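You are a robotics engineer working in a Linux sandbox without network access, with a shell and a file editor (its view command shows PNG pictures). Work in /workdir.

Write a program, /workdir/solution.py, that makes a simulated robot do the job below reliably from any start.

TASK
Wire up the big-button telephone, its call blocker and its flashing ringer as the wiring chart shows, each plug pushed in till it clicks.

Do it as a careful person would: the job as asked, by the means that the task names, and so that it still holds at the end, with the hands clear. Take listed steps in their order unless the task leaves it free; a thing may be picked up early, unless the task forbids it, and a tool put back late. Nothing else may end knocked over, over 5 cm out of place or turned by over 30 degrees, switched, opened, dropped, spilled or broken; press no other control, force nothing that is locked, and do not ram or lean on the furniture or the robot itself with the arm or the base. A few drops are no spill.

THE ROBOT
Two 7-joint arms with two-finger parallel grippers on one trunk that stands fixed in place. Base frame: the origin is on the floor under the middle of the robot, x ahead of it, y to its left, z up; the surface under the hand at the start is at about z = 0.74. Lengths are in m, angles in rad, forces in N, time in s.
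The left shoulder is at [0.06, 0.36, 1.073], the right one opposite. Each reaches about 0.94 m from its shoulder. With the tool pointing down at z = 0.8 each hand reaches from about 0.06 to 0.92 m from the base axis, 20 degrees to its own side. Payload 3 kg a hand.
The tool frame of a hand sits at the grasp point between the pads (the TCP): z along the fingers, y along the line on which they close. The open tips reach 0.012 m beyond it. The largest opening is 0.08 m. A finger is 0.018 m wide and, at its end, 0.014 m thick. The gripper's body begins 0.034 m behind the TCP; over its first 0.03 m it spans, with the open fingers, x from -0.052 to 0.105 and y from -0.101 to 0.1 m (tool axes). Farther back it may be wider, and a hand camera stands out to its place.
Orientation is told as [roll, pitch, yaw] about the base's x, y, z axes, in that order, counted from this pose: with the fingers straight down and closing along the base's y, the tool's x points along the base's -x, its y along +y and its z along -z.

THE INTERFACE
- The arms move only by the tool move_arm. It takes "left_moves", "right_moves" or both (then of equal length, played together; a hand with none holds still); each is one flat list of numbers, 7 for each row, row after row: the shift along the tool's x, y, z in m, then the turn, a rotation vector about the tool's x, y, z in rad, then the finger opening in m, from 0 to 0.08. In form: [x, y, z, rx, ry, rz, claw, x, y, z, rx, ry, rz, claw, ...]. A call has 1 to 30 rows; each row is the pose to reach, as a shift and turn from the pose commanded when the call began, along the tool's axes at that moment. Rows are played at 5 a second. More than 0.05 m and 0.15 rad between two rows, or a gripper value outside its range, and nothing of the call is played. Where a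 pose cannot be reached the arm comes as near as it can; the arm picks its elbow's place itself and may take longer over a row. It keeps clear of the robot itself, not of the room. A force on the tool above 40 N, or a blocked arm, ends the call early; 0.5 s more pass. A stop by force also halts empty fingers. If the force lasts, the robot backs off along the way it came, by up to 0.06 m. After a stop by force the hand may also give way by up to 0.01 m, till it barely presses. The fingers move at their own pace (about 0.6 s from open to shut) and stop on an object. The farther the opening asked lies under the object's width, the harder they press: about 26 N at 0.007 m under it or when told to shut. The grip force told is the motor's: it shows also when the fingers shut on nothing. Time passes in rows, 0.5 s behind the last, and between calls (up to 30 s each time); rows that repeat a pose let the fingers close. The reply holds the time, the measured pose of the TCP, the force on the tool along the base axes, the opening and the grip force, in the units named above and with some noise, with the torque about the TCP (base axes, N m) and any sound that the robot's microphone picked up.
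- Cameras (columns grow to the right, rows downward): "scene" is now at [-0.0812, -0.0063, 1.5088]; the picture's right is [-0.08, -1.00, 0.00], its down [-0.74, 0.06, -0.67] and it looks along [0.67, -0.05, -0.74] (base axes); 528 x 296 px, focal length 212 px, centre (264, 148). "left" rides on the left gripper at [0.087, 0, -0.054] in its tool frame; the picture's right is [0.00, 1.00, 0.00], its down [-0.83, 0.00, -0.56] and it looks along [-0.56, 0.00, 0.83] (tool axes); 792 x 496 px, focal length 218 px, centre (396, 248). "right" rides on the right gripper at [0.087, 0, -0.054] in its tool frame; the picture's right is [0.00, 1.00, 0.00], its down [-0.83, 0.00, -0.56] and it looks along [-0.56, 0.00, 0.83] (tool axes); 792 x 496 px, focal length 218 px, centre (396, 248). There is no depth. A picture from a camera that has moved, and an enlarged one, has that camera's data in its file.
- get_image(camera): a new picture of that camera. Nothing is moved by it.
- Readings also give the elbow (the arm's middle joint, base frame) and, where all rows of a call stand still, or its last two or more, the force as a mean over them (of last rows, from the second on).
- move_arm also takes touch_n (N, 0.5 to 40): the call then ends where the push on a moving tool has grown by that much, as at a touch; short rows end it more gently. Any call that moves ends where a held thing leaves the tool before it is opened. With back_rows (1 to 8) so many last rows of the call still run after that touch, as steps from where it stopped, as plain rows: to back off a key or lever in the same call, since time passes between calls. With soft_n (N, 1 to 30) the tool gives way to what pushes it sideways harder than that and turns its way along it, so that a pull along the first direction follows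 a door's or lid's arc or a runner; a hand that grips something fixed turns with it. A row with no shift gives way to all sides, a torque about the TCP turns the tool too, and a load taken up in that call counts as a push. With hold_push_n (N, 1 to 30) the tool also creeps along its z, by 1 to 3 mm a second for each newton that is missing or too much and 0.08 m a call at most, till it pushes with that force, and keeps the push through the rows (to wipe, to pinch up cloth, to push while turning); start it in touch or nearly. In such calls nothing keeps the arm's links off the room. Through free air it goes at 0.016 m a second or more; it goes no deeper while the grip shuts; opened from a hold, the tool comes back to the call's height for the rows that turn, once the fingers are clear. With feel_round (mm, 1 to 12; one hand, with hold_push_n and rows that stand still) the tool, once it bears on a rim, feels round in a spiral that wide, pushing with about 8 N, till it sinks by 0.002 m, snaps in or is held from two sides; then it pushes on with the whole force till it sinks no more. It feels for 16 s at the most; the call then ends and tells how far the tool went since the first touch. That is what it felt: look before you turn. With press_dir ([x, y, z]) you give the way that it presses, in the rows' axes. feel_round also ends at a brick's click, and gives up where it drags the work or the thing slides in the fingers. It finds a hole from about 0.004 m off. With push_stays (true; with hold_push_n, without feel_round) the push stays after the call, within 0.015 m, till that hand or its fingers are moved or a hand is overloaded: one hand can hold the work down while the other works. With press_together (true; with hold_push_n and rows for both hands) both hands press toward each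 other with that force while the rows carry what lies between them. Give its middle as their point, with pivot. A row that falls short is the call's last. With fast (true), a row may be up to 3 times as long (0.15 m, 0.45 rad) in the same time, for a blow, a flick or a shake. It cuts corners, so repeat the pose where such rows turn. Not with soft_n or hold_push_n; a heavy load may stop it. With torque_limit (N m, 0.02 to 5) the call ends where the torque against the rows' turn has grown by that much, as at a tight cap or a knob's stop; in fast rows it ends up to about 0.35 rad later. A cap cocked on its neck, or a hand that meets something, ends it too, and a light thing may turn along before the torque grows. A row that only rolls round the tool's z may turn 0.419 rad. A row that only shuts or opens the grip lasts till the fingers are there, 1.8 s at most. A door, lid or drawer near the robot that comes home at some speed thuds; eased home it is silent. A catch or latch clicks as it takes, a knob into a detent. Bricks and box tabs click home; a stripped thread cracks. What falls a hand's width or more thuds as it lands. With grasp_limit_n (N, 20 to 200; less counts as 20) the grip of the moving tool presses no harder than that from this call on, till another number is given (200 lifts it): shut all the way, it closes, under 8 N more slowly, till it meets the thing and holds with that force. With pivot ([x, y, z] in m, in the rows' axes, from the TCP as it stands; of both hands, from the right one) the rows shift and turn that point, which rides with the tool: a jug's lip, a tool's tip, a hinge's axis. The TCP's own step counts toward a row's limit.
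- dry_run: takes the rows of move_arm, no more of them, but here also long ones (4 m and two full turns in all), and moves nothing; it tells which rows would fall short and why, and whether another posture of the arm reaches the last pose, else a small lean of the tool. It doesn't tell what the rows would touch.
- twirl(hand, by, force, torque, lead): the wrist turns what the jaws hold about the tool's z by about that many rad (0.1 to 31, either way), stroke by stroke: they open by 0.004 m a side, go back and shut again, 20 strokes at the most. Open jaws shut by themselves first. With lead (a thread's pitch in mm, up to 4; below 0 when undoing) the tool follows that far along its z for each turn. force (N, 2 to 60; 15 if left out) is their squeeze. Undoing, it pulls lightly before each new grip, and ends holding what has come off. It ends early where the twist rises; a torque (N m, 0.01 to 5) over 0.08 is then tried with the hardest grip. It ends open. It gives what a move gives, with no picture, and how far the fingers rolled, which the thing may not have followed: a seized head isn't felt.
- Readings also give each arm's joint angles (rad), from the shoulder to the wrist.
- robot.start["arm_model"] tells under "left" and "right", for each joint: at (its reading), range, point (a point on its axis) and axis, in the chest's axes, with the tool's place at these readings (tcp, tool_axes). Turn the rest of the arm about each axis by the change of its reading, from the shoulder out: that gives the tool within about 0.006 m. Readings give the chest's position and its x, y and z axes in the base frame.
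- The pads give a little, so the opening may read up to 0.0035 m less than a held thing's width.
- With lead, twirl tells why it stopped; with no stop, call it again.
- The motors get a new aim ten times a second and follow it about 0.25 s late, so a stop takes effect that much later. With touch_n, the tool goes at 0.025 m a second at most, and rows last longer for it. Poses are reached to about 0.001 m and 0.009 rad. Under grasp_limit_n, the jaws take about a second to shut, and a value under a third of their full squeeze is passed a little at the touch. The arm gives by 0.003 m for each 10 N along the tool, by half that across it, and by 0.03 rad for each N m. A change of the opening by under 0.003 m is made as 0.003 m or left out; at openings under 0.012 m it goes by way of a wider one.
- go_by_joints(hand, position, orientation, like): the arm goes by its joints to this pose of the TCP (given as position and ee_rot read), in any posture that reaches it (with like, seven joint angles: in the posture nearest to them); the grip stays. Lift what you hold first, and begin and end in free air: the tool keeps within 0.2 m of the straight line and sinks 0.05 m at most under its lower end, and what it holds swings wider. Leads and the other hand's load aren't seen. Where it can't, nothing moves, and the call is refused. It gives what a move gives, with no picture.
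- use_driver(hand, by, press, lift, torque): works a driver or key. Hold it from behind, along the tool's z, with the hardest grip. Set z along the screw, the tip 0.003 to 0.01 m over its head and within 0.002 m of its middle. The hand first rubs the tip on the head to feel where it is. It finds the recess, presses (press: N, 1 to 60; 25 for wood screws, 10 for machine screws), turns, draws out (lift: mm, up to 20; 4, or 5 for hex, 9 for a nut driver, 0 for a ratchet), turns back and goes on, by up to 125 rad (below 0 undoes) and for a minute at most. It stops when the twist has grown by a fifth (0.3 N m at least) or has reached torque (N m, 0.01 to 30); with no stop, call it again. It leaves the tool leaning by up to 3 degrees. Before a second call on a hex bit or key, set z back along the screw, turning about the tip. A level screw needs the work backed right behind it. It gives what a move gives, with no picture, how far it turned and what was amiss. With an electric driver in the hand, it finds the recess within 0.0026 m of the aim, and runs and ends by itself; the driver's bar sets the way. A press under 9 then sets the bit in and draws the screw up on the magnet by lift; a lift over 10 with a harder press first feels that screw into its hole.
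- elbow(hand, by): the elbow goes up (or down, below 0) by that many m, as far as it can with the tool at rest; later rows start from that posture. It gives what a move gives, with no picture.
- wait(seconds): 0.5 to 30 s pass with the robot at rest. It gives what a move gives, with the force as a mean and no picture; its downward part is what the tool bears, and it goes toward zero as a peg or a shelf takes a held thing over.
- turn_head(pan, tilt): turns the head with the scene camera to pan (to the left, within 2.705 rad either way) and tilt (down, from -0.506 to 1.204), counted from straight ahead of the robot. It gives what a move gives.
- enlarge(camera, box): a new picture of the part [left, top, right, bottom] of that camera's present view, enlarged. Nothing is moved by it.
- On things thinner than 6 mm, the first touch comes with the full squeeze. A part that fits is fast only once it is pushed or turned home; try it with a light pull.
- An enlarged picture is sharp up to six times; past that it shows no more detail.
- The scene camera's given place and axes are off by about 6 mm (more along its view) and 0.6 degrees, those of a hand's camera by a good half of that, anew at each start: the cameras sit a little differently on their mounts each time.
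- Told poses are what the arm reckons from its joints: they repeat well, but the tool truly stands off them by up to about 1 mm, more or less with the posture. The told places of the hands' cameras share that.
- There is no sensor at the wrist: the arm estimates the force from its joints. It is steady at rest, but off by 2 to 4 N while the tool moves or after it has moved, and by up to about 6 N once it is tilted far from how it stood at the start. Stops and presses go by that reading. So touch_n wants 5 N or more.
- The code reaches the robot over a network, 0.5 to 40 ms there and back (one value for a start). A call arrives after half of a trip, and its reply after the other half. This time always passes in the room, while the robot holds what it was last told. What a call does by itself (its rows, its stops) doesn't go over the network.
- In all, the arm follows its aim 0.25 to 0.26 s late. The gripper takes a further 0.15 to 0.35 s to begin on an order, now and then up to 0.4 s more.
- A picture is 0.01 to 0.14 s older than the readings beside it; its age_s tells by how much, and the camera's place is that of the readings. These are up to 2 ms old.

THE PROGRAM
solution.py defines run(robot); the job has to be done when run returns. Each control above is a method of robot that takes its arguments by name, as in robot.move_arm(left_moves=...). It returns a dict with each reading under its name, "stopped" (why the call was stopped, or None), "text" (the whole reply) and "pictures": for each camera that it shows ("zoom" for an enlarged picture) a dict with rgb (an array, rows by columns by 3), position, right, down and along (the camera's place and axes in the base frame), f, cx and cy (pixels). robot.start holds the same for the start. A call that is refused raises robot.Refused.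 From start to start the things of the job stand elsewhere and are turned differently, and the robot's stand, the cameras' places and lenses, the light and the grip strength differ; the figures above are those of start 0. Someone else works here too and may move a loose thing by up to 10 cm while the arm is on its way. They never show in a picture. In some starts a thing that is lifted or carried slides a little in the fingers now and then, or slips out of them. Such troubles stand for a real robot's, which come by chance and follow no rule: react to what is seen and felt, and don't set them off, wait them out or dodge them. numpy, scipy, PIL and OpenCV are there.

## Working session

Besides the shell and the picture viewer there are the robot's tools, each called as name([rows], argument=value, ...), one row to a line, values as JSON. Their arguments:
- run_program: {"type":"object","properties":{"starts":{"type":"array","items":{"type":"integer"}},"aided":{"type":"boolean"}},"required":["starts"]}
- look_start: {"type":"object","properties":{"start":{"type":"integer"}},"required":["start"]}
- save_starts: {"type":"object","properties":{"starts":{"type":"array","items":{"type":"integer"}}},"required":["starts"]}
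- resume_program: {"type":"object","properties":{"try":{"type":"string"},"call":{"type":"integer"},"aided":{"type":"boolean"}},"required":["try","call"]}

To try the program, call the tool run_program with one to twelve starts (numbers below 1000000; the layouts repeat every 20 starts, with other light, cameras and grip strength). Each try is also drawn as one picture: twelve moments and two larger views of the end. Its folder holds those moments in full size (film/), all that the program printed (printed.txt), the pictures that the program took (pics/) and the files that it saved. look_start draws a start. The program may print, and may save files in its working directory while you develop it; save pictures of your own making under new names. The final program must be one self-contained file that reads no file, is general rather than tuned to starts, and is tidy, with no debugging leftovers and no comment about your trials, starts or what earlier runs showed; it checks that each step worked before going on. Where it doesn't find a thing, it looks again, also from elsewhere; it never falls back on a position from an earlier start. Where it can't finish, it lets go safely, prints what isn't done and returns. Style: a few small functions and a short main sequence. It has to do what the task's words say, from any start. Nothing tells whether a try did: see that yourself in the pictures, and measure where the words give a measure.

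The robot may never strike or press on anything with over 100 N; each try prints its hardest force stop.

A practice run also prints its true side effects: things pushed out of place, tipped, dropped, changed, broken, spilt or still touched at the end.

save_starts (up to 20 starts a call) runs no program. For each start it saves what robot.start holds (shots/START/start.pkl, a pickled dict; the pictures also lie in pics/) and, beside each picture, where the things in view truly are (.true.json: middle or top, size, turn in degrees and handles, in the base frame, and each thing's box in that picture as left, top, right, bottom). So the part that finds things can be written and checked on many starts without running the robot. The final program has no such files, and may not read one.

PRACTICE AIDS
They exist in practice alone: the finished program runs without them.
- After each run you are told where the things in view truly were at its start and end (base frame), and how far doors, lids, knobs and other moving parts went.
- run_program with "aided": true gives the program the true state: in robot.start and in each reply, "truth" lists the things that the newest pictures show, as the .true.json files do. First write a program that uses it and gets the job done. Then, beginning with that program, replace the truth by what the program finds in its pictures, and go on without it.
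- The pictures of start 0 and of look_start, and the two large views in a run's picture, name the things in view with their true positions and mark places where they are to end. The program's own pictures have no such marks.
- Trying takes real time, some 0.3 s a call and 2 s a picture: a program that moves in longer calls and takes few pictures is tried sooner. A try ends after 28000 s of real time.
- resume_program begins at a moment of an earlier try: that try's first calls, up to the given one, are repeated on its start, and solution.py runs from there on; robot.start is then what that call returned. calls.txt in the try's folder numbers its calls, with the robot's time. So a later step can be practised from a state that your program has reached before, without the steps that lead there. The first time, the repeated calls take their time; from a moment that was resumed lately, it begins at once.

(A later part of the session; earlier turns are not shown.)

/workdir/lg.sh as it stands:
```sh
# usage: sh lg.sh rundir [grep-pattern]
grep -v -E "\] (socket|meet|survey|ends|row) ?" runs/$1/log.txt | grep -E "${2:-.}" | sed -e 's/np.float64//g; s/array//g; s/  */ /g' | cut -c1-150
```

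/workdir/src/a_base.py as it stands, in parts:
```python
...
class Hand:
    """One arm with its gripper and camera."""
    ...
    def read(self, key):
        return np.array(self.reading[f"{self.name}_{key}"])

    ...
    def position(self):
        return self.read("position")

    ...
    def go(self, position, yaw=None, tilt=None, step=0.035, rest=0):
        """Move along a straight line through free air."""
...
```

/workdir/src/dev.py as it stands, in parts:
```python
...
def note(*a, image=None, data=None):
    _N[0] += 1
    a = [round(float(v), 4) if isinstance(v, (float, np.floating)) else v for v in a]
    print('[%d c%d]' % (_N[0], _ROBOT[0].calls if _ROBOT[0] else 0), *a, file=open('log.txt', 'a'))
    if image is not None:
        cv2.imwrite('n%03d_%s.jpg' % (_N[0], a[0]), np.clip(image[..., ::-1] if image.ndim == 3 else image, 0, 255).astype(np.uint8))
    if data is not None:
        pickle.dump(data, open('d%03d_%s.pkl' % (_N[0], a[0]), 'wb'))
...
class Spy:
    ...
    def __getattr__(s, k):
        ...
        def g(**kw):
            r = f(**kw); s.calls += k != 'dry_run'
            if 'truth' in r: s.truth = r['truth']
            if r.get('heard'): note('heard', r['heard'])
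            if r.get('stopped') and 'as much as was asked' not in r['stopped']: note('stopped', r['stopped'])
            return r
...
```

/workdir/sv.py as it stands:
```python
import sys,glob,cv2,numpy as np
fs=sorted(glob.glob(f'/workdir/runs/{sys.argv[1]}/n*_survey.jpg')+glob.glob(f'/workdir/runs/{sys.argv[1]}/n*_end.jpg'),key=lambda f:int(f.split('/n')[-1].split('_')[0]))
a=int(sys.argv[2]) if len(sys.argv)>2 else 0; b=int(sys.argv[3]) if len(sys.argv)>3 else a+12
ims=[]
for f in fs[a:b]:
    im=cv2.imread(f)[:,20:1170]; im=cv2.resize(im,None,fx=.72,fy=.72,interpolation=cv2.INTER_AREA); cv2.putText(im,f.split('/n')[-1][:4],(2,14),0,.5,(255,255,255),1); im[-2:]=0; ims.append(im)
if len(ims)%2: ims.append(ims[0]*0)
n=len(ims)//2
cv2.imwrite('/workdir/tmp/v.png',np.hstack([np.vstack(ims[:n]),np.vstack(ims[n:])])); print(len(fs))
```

View /workdir/tmp/v.png

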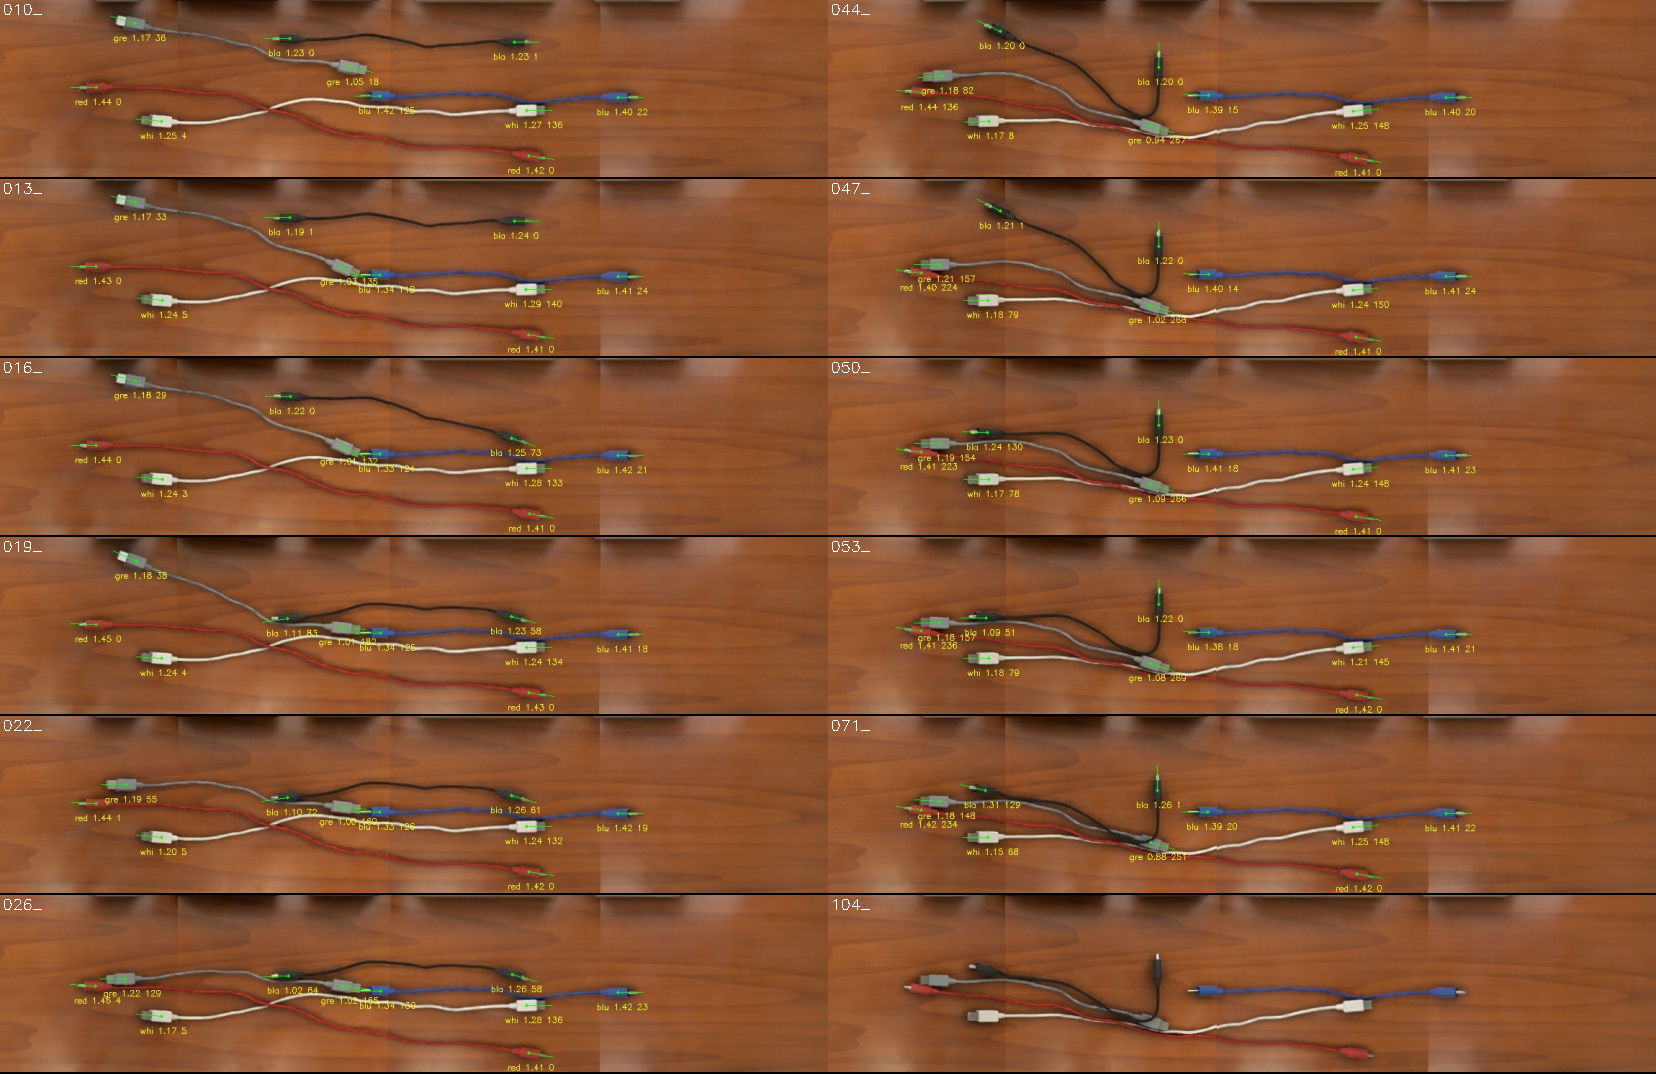

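```bash
cd /workdir && grep -h stopped runs/014_start*/log.txt | cut -c1-400; ls runs/014_start0/film; sh lg.sh 014_start5 "chosen|SETBACK|connect|grip|heard|probe|stopped" | cut -c1-110 | head -90
```

```text
[24 c92] stopped stopped in row 7 (left hand): the force on the tool passed its limit at 40 N (the readings are from after the stop); the commanded pose is now the measured one
[15 c47] stopped stopped in row 7 (left hand): the force on the tool passed its limit at 40 N (the readings are from after the stop); the commanded pose is now the measured one
[156 c453] stopped stopped in row 7 (left hand): the force on the tool passed its limit at 40 N (the readings are from after the stop); the commanded pose is now the measured one
[48 c213] stopped stopped in row 5 (left hand): the force on the tool passed its limit at 40 N (the readings are from after the stop); the commanded pose is now the measured one
00_0s.png
01_23s.png
02_54s.png
03_78s.png
04_109s.png
05_145s.png
06_173s.png
07_218s.png
08_275s.png
09_347s.png
10_428s.png
11_522s.png
[11 c28] chosen black [0.494 0.084 0.006] -1.5701 -10.084
[14 c43] chosen black [0.183 0.079 0.006] 1.5715 -10.079
[15 c47] stopped stopped in row 7 (left hand): the force on the tool passed its limit at 40 N (the readings ar
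[18 c58] chosen white [0.7229 0.051 0.006 ] -1.3083 -10.051
[21 c73] chosen grey [-0.011 0.1101 0.006 ] 1.554 0.7617
[22 c73] connect left line terminal LINE
[27 c86] grip -0.0003 0.0143 32.2 [-0.0059 0.1114 0.0151]
[28 c93] probe 0 0 [ 0.0002 0.0054 -0.0008] [ 2.4 -1.3 -0.8]
[36 c101] heard snap
[39 c111] chosen grey [0.227 0.1492 0.006 ] -1.605 -2.5015
[40 c111] connect left call blocker LINE
[45 c123] SETBACK something is in the way of the fingers at the grey plug
[47 c135] chosen grey [0.227 0.1492 0.006 ] -1.605 0.5377
[48 c135] connect left call blocker LINE
[53 c147] SETBACK something is in the way of the fingers at the grey plug
[55 c159] chosen black [0.184 0.1136 0.006 ] 1.7635 0.9802
[56 c159] connect left call blocker 6 V
[61 c172] grip -0.0001 0.0111 31.9 [0.1914 0.1135 0.015 ]
[62 c179] probe 0 0 [ 0.0001 0.0055 -0.0004] [-0.1 -1.4 -0.1]
[63 c183] probe 0 -2.2 [ 0.0003 0.0101 -0.003 ] [-0.3 0.4 -1.2]
[64 c187] probe 0 2.2 [ 0.0003 0.0058 -0.0002] [-1.6 -1.2 -1.6]
[65 c191] probe 0 -4.4 [ 0.0006 0.0105 -0.0047] [-0.9 0. -0.1]
[66 c195] probe 0 4.4 [0.0002 0.0105 0.0034] [-1.2 -0.4 0.6]
[67 c199] probe 2 0 [ 0.0018 0.0095 -0.001 ] [-1.2 -0.2 0.7]
[68 c203] probe -2 0 [-0.0007 0.0087 -0.0006] [-0.9 -1.7 -0.3]
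[69 c207] probe 0 6.6 [0.0003 0.0106 0.0067] [-1.9 -0.4 0.2]
[70 c211] probe 0 -6.6 [ 0.0003 0.0105 -0.0066] [-0.6 -0.3 -0.8]
[71 c213] SETBACK the plug found no way into call blocker 6 V
[73 c226] chosen black [0.1643 0.1105 0.006 ] 0.5941 1.2682
[74 c226] connect left call blocker 6 V
[79 c239] grip -0.0002 0.0113 32.2 [0.1677 0.1155 0.015 ]
[80 c246] probe 0 0 [0.0003 0.0053 0.0006] [ 0. -0.4 0.9]
[81 c250] probe 0 -2.2 [ 0.0002 0.0091 -0.0021] [-1.3 -0.3 -1. ]
[82 c254] probe 0 2.2 [0.0002 0.006 0.0013] [-1.1 -1. -2.7]
[83 c258] probe 0 -4.4 [ 0.0003 0.0092 -0.0046] [-0.6 -0.5 1.1]
[84 c262] probe 0 4.4 [0.0002 0.0063 0.001 ] [ 4.5 -1. -4.7]
[85 c266] probe 2 0 [0.0014 0.0083 0.0004] [-1.8 2.3 0.6]
[86 c270] probe -2 0 [-0.0009 0.0079 -0.0001] [-1.5 -2.8 -0.2]
[87 c274] probe 0 6.6 [-0.0009 0.0093 0.0062] [-1.9 -0.3 0.4]
[88 c278] probe 0 -6.6 [ 0.0004 0.0091 -0.0062] [-1.7 -0.4 0. ]
[89 c280] SETBACK the plug found no way into call blocker 6 V
[91 c293] chosen white [0.73 0.112 0.006] -1.6574 2.104
[92 c293] connect right telephone LINE
[98 c308] grip -0.0001 0.0141 31.6 [0.7261 0.1125 0.0151]
[99 c315] probe 0 0 [-0.0003 0.0067 -0. ] [ 1.1 -2.4 -3.8]
[111 c327] heard snap
[115 c339] chosen white [0.18 0.1847 0.006 ] 1.8682 -2.026
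[116 c339] connect left call blocker PHONE
[121 c352] grip -0.0 0.0141 32.3 [0.1853 0.1832 0.015 ]
[122 c358] probe 0 0 [-0.0001 0.0044 -0.0004] [-0.4 -0.2 0.5]
[129 c365] heard snap
[132 c375] chosen black [0.1434 0.1174 0.006 ] 0.8035 1.2152
[133 c375] connect left call blocker 6 V
[138 c388] grip -0.0002 0.0111 32.0 [0.1486 0.1227 0.0151]
[139 c395] probe 0 0 [ 0.0001 0.007 -0. ] [ 1.4 -0.8 -0.3]
[140 c399] probe 0 -2.2 [-0. 0.0094 -0.0016] [0.1 0.5 1. ]
[141 c403] probe 0 2.2 [-0.0001 0.0069 0.0001] [ 2.3 -1. -3.6]
[142 c407] probe 0 -4.4 [-0.0001 0.0102 -0.0047] [ 0.1 -0.5 1. ]
[143 c411] probe 0 4.4 [-0.0001 0.0102 0.0037] [-1.6 -0.1 1. ]
[144 c415] probe 2 0 [ 0.0014 0.0088 -0.0004] [-1.4 -1.3 1.2]
[145 c419] probe -2 0 [-0.0003 0.0061 -0. ] [-1.4 -3.8 1.2]
[146 c423] probe 0 6.6 [0.0005 0.0102 0.0069] [-0.6 -0.5 -0.2]
[147 c427] probe 0 -6.6 [ 0.0003 0.01 -0.0062] [-0.8 -0.7 2.8]
[148 c429] SETBACK the plug found no way into call blocker 6 V
[150 c442] chosen red [0.057 0.2212 0.006 ] 1.6238 2.0766
[151 c442] connect left power block 9 V
[156 c453] stopped stopped in row 7 (left hand): the force on the tool passed its limit at 40 N (the readings 
[157 c455] grip -0.0002 0.0109 32.1 [0.0609 0.2216 0.0149]
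[158 c461] probe 0 0 [ 0.0003 0.0056 -0.0006] [-1. 0.2 0.5]
[159 c465] probe 0 -2.2 [ 0.0005 0.0092 -0.0027] [-0.5 -0.2 0.5]
[160 c469] probe 0 2.2 [ 0.0002 0.0063 -0.0002] [ 7. -2.3 -3.3]
[161 c473] probe 0 -4.4 [ 0.0001 0.01 -0.0045] [-1. -0.8 0.2]
[162 c477] probe 0 4.4 [0.0005 0.0101 0.0044] [-1. -0.9 0.8]
[163 c481] probe 2 0 [ 0.0011 0.0082 -0.0007] [-0.8 1.5 0.7]
[164 c485] probe -2 0 [-0.0001 0.0069 -0.0006] [ 1.1 -2.2 -0.6]
[165 c489] probe 0 6.6 [0.0002 0.01 0.0065] [-1.7 -0.3 -1.2]
[166 c493] probe 0 -6.6 [ 0.0007 0.0099 -0.0073] [-1.5 -1.8 1.2]
[167 c495] SETBACK the plug found no way into power block 9 V
[169 c508] chosen red [0.7482 0.1704 0.006 ] -0.6626 2.0815
[170 c508] connect right flashing ringer 9 V
[175 c521] grip -0.0001 0.0113 32.3 [0.7451 0.1754 0.0151]
[176 c527] probe 0 0 [-0.0003 0.0066 -0.0003] [ 2.1 -0.4 -1.3]
[177 c531] probe 0 -2.2 [-0.0001 0.0088 -0.0021] [-0.5 -1.3 0.2]
[178 c535] probe 0 2.2 [0.0002 0.0081 0.0008] [-1.1 -0.4 -3.7]
[179 c539] probe 0 -4.4 [-0.0004 0.0097 -0.0044] [-0.4 -1.7 -2.5]
[180 c543] probe 0 4.4 [0. 0.0097 0.0037] [-1.1 -0.9 0.2]
[181 c547] probe 2 0 [ 0.0012 0.0084 -0.0003] [-0.8 0.6 0.1]
[182 c551] probe -2 0 [-0.0011 0.0075 -0.0008] [-0.1 -2.1 0.1]
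[183 c555] probe 0 6.6 [-0.0005 0.0096 0.006 ] [-1.6 -0.8 -1.3]
[184 c559] probe 0 -6.6 [-0.0001 0.0095 -0.0074] [ 0.7 -0.7 0.6]
```

View /workdir/runs/014_start0/film.png

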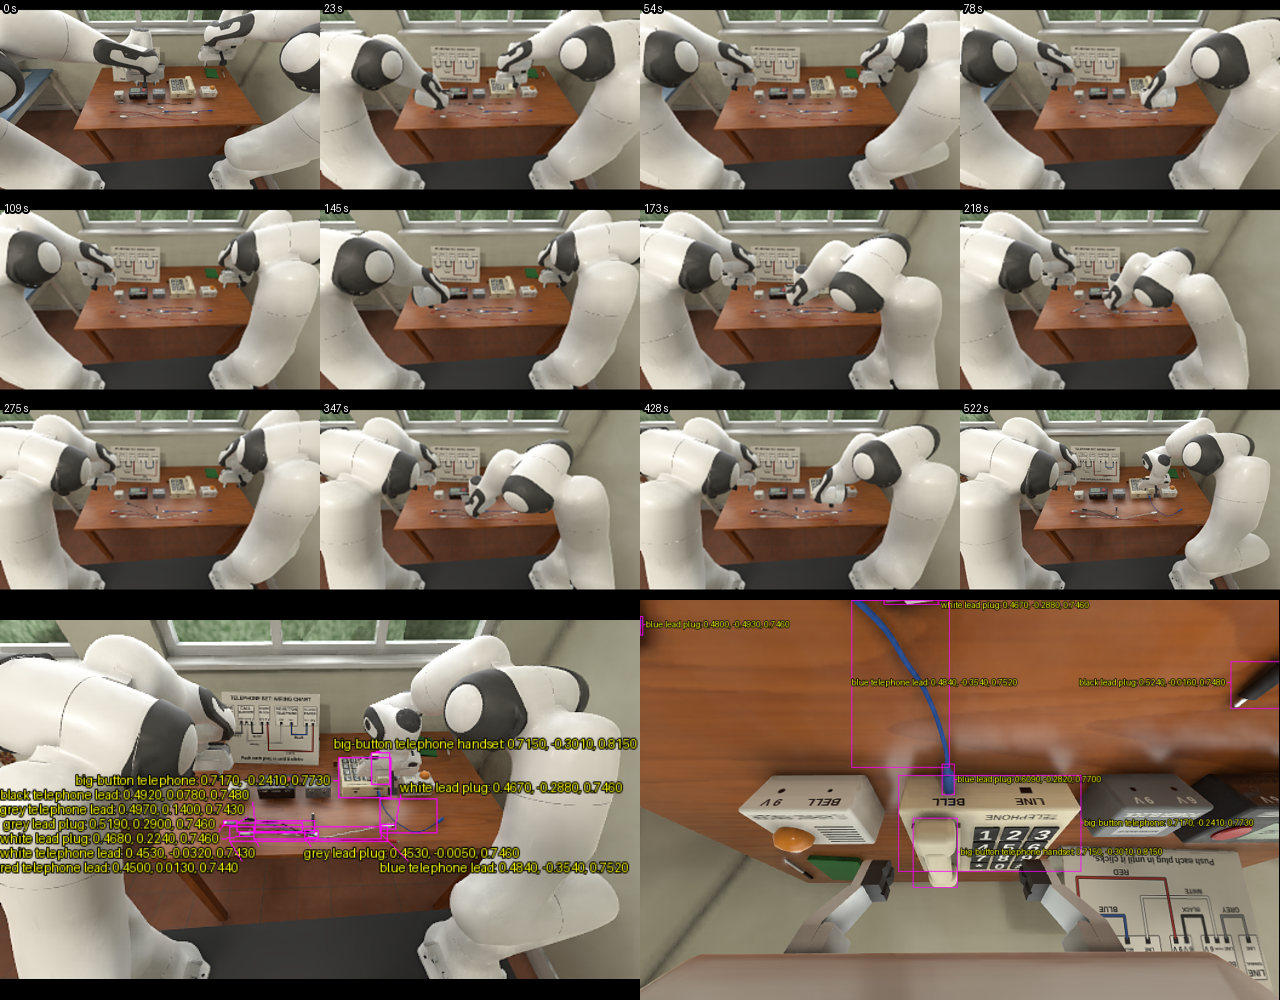

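```bash
cd /workdir && python3 sv.py 014_start5 3 21; sh lg.sh 014_start5 "chosen|SETBACK|heard" | cut -c1-100 | tail -32
```

```text
23
[55 c159] chosen black [0.184 0.1136 0.006 ] 1.7635 0.9802
[71 c213] SETBACK the plug found no way into call blocker 6 V
[73 c226] chosen black [0.1643 0.1105 0.006 ] 0.5941 1.2682
[89 c280] SETBACK the plug found no way into call blocker 6 V
[91 c293] chosen white [0.73 0.112 0.006] -1.6574 2.104
[111 c327] heard snap
[115 c339] chosen white [0.18 0.1847 0.006 ] 1.8682 -2.026
[129 c365] heard snap
[132 c375] chosen black [0.1434 0.1174 0.006 ] 0.8035 1.2152
[148 c429] SETBACK the plug found no way into call blocker 6 V
[150 c442] chosen red [0.057 0.2212 0.006 ] 1.6238 2.0766
[167 c495] SETBACK the plug found no way into power block 9 V
[169 c508] chosen red [0.7482 0.1704 0.006 ] -0.6626 2.0815
[185 c561] SETBACK the plug found no way into flashing ringer 9 V
[187 c574] chosen red [0.7503 0.102 0.006 ] -0.1564 2.0724
[204 c604] heard snap
[207 c614] chosen red [0.3335 0.1121 0.006 ] 0.5243 -1.8723
[223 c668] SETBACK the plug found no way into power block 9 V
[225 c681] chosen red [0.3257 0.1071 0.006 ] 0.3323 1.1162
[241 c735] SETBACK the plug found no way into power block 9 V
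[243 c748] chosen black [0.428 0.107 0.006] -1.1512 2.2176
[259 c802] SETBACK the plug found no way into power block 6 V
[261 c815] chosen red [0.2715 0.146 0.006 ] 1.0479 1.3852
[277 c868] SETBACK the plug found no way into power block 9 V
[279 c881] chosen black [0.297 0.102 0.006] 0.0007 2.5456
[285 c893] SETBACK something is in the way of the fingers at the black plug
[287 c905] chosen black [0.1759 0.081 0.006 ] 0.053 2.9858
[305 c936] heard snap
[308 c946] chosen blue [0.682 0.1441 0.006 ] -1.448 3.6203
[328 c978] heard snap
[331 c988] chosen blue [0.448 0.184 0.006] 1.746 -2.8186
[348 c1018] heard snap
```

View /workdir/tmp/v.png

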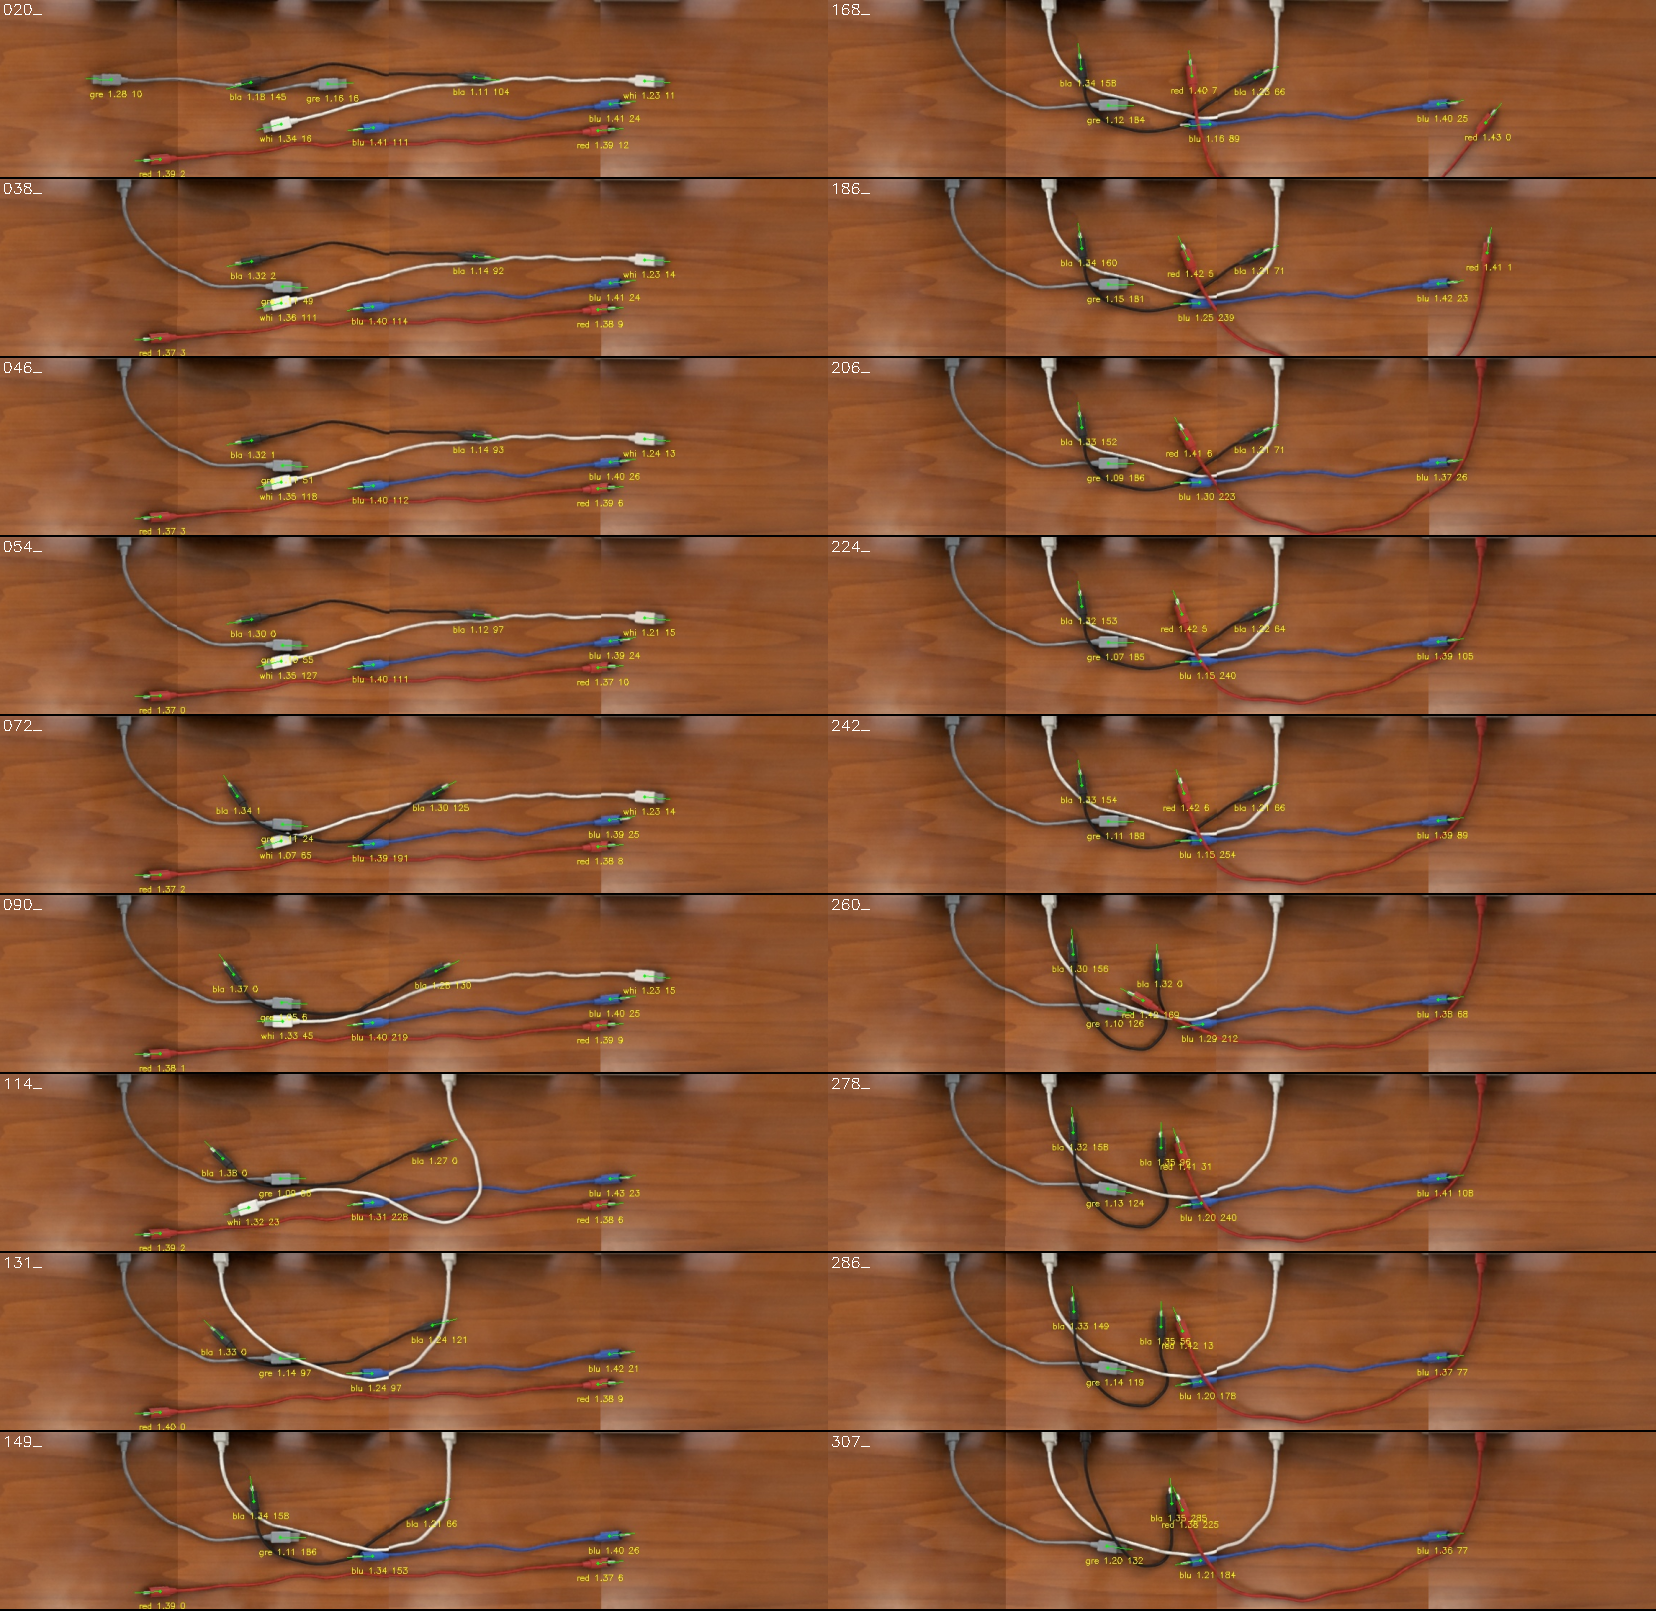

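```bash
cd /workdir && cat src/a_base.py src/b_map.py src/dev.py > solution.py; cat >> solution.py <<'E'
def run(robot):
    robot=Spy(robot)
    note(robot.start['text'][:900])
    h=Hand(robot,'right'); h.yaw=h.read('ee_rot')[2]; h.tilt=-h.read('ee_rot')[1]; h.opening=0.02
    for i in range(2):
        try: h.go(np.r_[h.position[:2],0.865+0.05*i])
        except Setback as e: note(e)
        note(h.reading['text'][:900])
E
```

```text
(no output)
```

resume_program(try="014_start0", call=316)

```text
start 0: the program ran to its end; ended at 457 s after 2 calls; force stops 1, the hardest at 40 N; side effects: none; picture: runs/015_start0/film.png
truly, at the start (base frame, m): grey telephone lead middle [0.569, 0.105, 0.743]; grey lead plug middle [0.603, 0.254, 0.746], turned -13.0 degrees; grey lead plug middle [0.533, -0.043, 0.746], turned 167.0 degrees; white telephone lead middle [0.474, -0.033, 0.743]; white lead plug middle [0.468, 0.223, 0.746], turned -6.0 degrees; white lead plug middle [0.467, -0.289, 0.746], turned 180.0 degrees; blue telephone lead middle [0.486, -0.252, 0.743]; blue lead plug middle [0.493, -0.083, 0.746], turned -2.0 degrees; blue lead plug middle [0.48, -0.42, 0.746], turned 178.0 degrees; black telephone lead middle [0.569, -0.119, 0.743]; black lead plug middle [0.576, 0.038, 0.746], turned -3.0 degrees; black lead plug middle [0.562, -0.275, 0.746], turned 177.0 degrees; red telephone lead middle [0.462, 0.01, 0.744]; red lead plug middle [0.517, 0.309, 0.746], turned -2.0 degrees; red lead plug middle [0.404, -0.29, 0.746], turned 169.0 degrees; big-button telephone handset middle [0.714, -0.301, 0.815], turned -92.0 degrees
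truly, at the end (base frame, m): grey telephone lead middle [0.497, 0.14, 0.743]; grey lead plug middle [0.519, 0.29, 0.746], turned -4.0 degrees; grey lead plug middle [0.453, -0.005, 0.746], turned 161.0 degrees; white telephone lead middle [0.453, -0.032, 0.743]; white lead plug middle [0.468, 0.224, 0.746], turned -1.0 degrees; white lead plug middle [0.467, -0.288, 0.746], turned -177.0 degrees; blue telephone lead middle [0.479, -0.353, 0.749]; blue lead plug middle [0.602, -0.281, 0.769], turned -92.0 degrees; blue lead plug middle [0.478, -0.494, 0.746], turned -152.0 degrees; black telephone lead middle [0.492, 0.078, 0.748]; black lead plug middle [0.533, 0.223, 0.746], turned -15.0 degrees; black lead plug middle [0.524, -0.016, 0.748], turned -100.0 degrees; red telephone lead middle [0.45, 0.013, 0.744]; red lead plug middle [0.508, 0.313, 0.746], turned -10.0 degrees; red lead plug middle [0.401, -0.289, 0.746], turned 170.0 degrees; big-button telephone handset middle [0.723, -0.301, 0.815], turned -91.0 degrees
```

```bash
cd /workdir && cat runs/015*/log.txt | grep -v -E "^left|chest|head|moment|force" | cut -c1-300
```

```text
[1 c0] t: 454.7
right_position: [0.5952, -0.2827, 0.7793]
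right_ee_rot: [-0.005, -0.295, -0.031]
right_finger_gap: 0.0111
right_joint angles: [-0.166, 0.757, 0.543, 1.923, 2.025, -0.483, -1.918]
right_elbow: [0.3321, -0.362, 1.2538]
right joints allow a turn about the tool's z of: [4.712, -1.745]
stops so far: 1, the hardest at 40 N
[2 c1] t: 455.8
right_position: [0.5979, -0.2823, 0.8648]
right_ee_rot: [0.004, -0.305, -0.033]
right_finger_gap: 0.0202
right_joint angles: [-0.215, 0.6, 0.569, 1.871, 2.377, -0.569, -2.267]
right_elbow: [0.3001, -0.367, 1.2939]
right joints allow a turn about the tool's z of: [4.712, -1.396]
stops so far: 1, the hardest at 40 N
[3 c2] the right hand did not arrive (None)
[4 c2] t: 457.0
right_position: [0.597, -0.2827, 0.9002]
right_ee_rot: [-0.002, -0.302, -0.031]
right_finger_gap: 0.0202
right_joint angles: [0.059, 0.496, 0.175, 1.803, 2.855, -0.572, -2.69]
right_elbow: [0.2809, -0.332, 1.3122]
right hand out of reach, approached as far as the arm can: row 2 (row 2: joint 5, 6 at its end (1 is at the shoulder); short by 0.016 m and 0.0 rad)
right joints allow a turn about the tool's z of: [4.712, -1.047]
```

```bash
cd /workdir && sed -i "s/s.calls += k != 'dry_run'/s.calls += 1; s.text = r.get('text', '')/" src/dev.py && cat src/a_base.py src/b_map.py src/dev.py > solution.py; cat >> solution.py <<'E'
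def run(robot):
    robot=Spy(robot)
    np.set_printoptions(precision=2)
    l,h=Hand(robot,'left'),Hand(robot,'right')
    l.go(np.array([.55,.45,.95]))
    like=robot.start['right_joint angles']
    def say(n): note(n,h.read('joint angles'),h.read('elbow'))
    for drop,tilt in ((0,.3),(.04,.3),(.1,.3),(0,.1)):
      for py,pyaw in ((-.08,1.57),(-.45,-1.57)):
        try:
            h.reading=robot.go_by_joints(hand='right',position=[.52,-.45,.93],orientation=[0,0.2,0],like=list(like)); h.yaw,h.tilt=0,-.2
            if drop: h.reading=robot.elbow(hand='right',by=-drop)
            say(f'--- {drop} {tilt} {pyaw}')
            h.go(np.array([.46,py,.865]),pyaw,0)
            h.go(np.array([.46,py,.77]),pyaw,tilt); say('pick')
            h.go(np.array([.46,-.3,.795]),0,tilt); say('lane')
            h.go(np.array([.58,-.3,.785])); say('sock')
            h.go(np.array([.58,-.3,.865]))
            h.go(np.array([.52,-.45,.93]),0,-.2); say('stat')
        except Setback as e: say('FAIL')
        except robot.Refused as e: note('refused',e)
E
```

```text
(no output)
```

run_program(starts=[6])

```text
start 6: the program ran to its end; ended at 140 s after 61 calls; force stops 0; side effects: none; picture: runs/016_start6/film.png
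truly, at the start (base frame, m): grey telephone lead middle [0.714, 0.155, 0.743]; grey lead plug middle [0.731, 0.307, 0.746], turned -7.0 degrees; grey lead plug middle [0.696, 0.003, 0.746], turned 173.0 degrees; white telephone lead middle [0.697, -0.128, 0.743]; white lead plug middle [0.651, 0.125, 0.746], turned 9.0 degrees; white lead plug middle [0.741, -0.382, 0.746], turned -170.0 degrees; blue telephone lead middle [0.652, -0.261, 0.743]; blue lead plug middle [0.613, -0.101, 0.746], turned 24.0 degrees; blue lead plug middle [0.647, -0.428, 0.746], turned 171.0 degrees; black telephone lead middle [0.73, -0.089, 0.743]; black lead plug middle [0.725, 0.067, 0.746], turned 1.0 degrees; black lead plug middle [0.733, -0.245, 0.746], turned -179.0 degrees; red telephone lead middle [0.587, -0.141, 0.743]; red lead plug middle [0.597, 0.165, 0.746], turned -2.0 degrees; red lead plug middle [0.576, -0.447, 0.746], turned 178.0 degrees
truly, at the end (base frame, m): grey telephone lead middle [0.714, 0.155, 0.743]; grey lead plug middle [0.731, 0.307, 0.746], turned -7.0 degrees; grey lead plug middle [0.696, 0.003, 0.746], turned 173.0 degrees; white telephone lead middle [0.697, -0.128, 0.743]; white lead plug middle [0.651, 0.125, 0.746], turned 9.0 degrees; white lead plug middle [0.741, -0.382, 0.746], turned -170.0 degrees; blue telephone lead middle [0.652, -0.261, 0.743]; blue lead plug middle [0.613, -0.101, 0.746], turned 24.0 degrees; blue lead plug middle [0.647, -0.428, 0.746], turned 171.0 degrees; black telephone lead middle [0.73, -0.089, 0.743]; black lead plug middle [0.725, 0.067, 0.746], turned 1.0 degrees; black lead plug middle [0.733, -0.245, 0.746], turned -179.0 degrees; red telephone lead middle [0.587, -0.141, 0.743]; red lead plug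 middle [0.597, 0.165, 0.746], turned -2.0 degrees; red lead plug middle [0.576, -0.447, 0.746], turned 178.0 degrees; big-button telephone handset middle [0.864, -0.261, 0.815], turned -88.0 degrees
```

```bash
cd /workdir && cat runs/016*/log.txt | cut -c1-200 | sed 's/^\[[0-9]* c[0-9]*\]//; s/  */ /g'
```

```text
 --- 0 0.3 1.57 [-0.1 0.07 -0.08 2.34 -0.04 0.92 -0.16] [ 0.17 -0.38 1.38]
 pick [-0.05 0.54 0.55 2.49 0. 0.05 -1.15] [ 0.28 -0.33 1.31]
 lane [-0.06 0.34 0.38 2.78 0.68 -0.33 -0.4 ] [ 0.24 -0.34 1.34]
 sock [ 0.38 0.5 -0.12 2.39 0.75 -0.04 -0.48] [ 0.27 -0.29 1.31]
 stat [ 0.72 0.12 -0.9 2.34 0.07 0.92 -0.23] [ 0.17 -0.35 1.38]
 --- 0 0.3 -1.57 [-0.11 0.07 -0.08 2.34 -0.03 0.92 -0.16] [ 0.16 -0.38 1.38]
 pick [ 0.37 0.4 -0.56 2.63 -0.65 0.15 2.07] [ 0.25 -0.33 1.34]
 lane [ 0.85 0.46 -0.86 2.7 -1.08 -0.36 1.18] [ 0.23 -0.26 1.33]
 sock [-0.07 0.5 0.04 2.35 -1.06 0. 1.02] [ 0.28 -0.37 1.31]
 stat [-0.84 0.09 0.65 2.34 -0.1 0.93 -0.11] [ 0.16 -0.4 1.38]
 --- 0.04 0.3 1.57 [ 1.22 0.51 -1.43 2.31 0.54 1.04 -0.59] [ 0.19 -0.23 1.34]
 pick [ 1.15 0.52 -0.47 2.35 1.37 0.46 -2.11] [ 0.18 -0.17 1.31]
 lane [ 0.99 0.41 -0.56 2.55 1.91 0.08 -1.41] [ 0.2 -0.23 1.34]
 sock [ 0.87 0.62 -0.57 2.29 1.41 0.19 -0.94] [ 0.25 -0.2 1.29]
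 stat [ 1.18 0.38 -1.38 2.32 0.39 0.99 -0.49] [ 0.18 -0.27 1.36]
 --- 0.04 0.3 -1.57 [ 1.22 0.51 -1.43 2.31 0.54 1.04 -0.58] [ 0.19 -0.23 1.34]
 pick [ 1.28 1.01 -1.06 2.53 1.37 0.58 0.64] [ 0.21 -0.1 1.21]
 lane [ 1.63 0.79 -1.12 2.63 1.88 0.52 -1.11] [ 0.12 -0.11 1.27]
 sock [ 1.33 0.98 -1.05 2.29 1.69 0.62 -0.96] [ 0.2 -0.1 1.22]
 stat [ 1.26 0.81 -1.52 2.28 0.82 1.21 -0.78] [ 0.21 -0.16 1.29]
 --- 0.1 0.3 1.57 [ 1.26 0.85 -1.53 2.28 0.84 1.24 -0.8 ] [ 0.21 -0.16 1.28]
 pick [ 1.53 0.7 -0.86 2.34 1.55 0.7 -2.15] [ 0.13 -0.12 1.28]
 lane [ 1.43 0.59 -0.96 2.6 1.88 0.32 -1.22] [ 0.16 -0.16 1.31]
 sock [ 1.19 0.81 -0.9 2.28 1.6 0.44 -0.97] [ 0.22 -0.14 1.25]
 stat [ 1.24 0.65 -1.47 2.3 0.68 1.11 -0.69] [ 0.2 -0.2 1.32]
 --- 0.1 0.3 -1.57 [ 1.26 0.85 -1.53 2.28 0.84 1.24 -0.8 ] [ 0.21 -0.16 1.28]
 pick [ 1.43 1.28 -1.16 2.53 1.55 0.85 0.6 ] [ 0.18 -0.06 1.13]
 lane [ 1.85 1.22 -1.24 2.67 1.96 0.91 -0.94] [ 0.05 -0.04 1.16]
 sock [ 1.52 1.34 -1.24 2.31 1.87 0.97 -0.88] [ 0.15 -0.05 1.12]
 stat [ 1.25 1.17 -1.61 2.25 1.07 1.47 -0.94] [ 0.23 -0.11 1.2 ]
 --- 0 0.1 1.57 [-0.13 0.07 -0.06 2.34 -0.04 0.92 -0.16] [ 0.16 -0.38 1.38]
 pick [ 0.25 0.47 0.29 2.43 -0.22 0.21 -0.85] [ 0.26 -0.28 1.32]
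 lane [ 0.32 0.25 -0.12 2.74 0.21 0.06 0. ] [ 0.21 -0.32 1.36]
 sock [ 0.27 0.47 -0.13 2.35 0.18 0.24 -0.02] [ 0.27 -0.31 1.32]
 stat [ 0.16 0.08 -0.34 2.34 -0.01 0.92 -0.17] [ 0.16 -0.37 1.38]
 --- 0 0.1 -1.57 [-0.05 0.07 -0.13 2.34 -0.03 0.92 -0.16] [ 0.16 -0.38 1.38]
 pick [-0.02 0.34 -0.2 2.66 -0.21 0.13 1.57] [ 0.24 -0.38 1.34]
 lane [-0.13 0.26 0.15 2.71 -0.59 0.08 0.61] [ 0.22 -0.37 1.36]
 sock [-0.24 0.49 0.29 2.33 -0.5 0.28 0.49] [ 0.28 -0.39 1.32]
 stat [-0.59 0.09 0.41 2.33 -0.09 0.93 -0.12] [ 0.16 -0.39 1.38]
```

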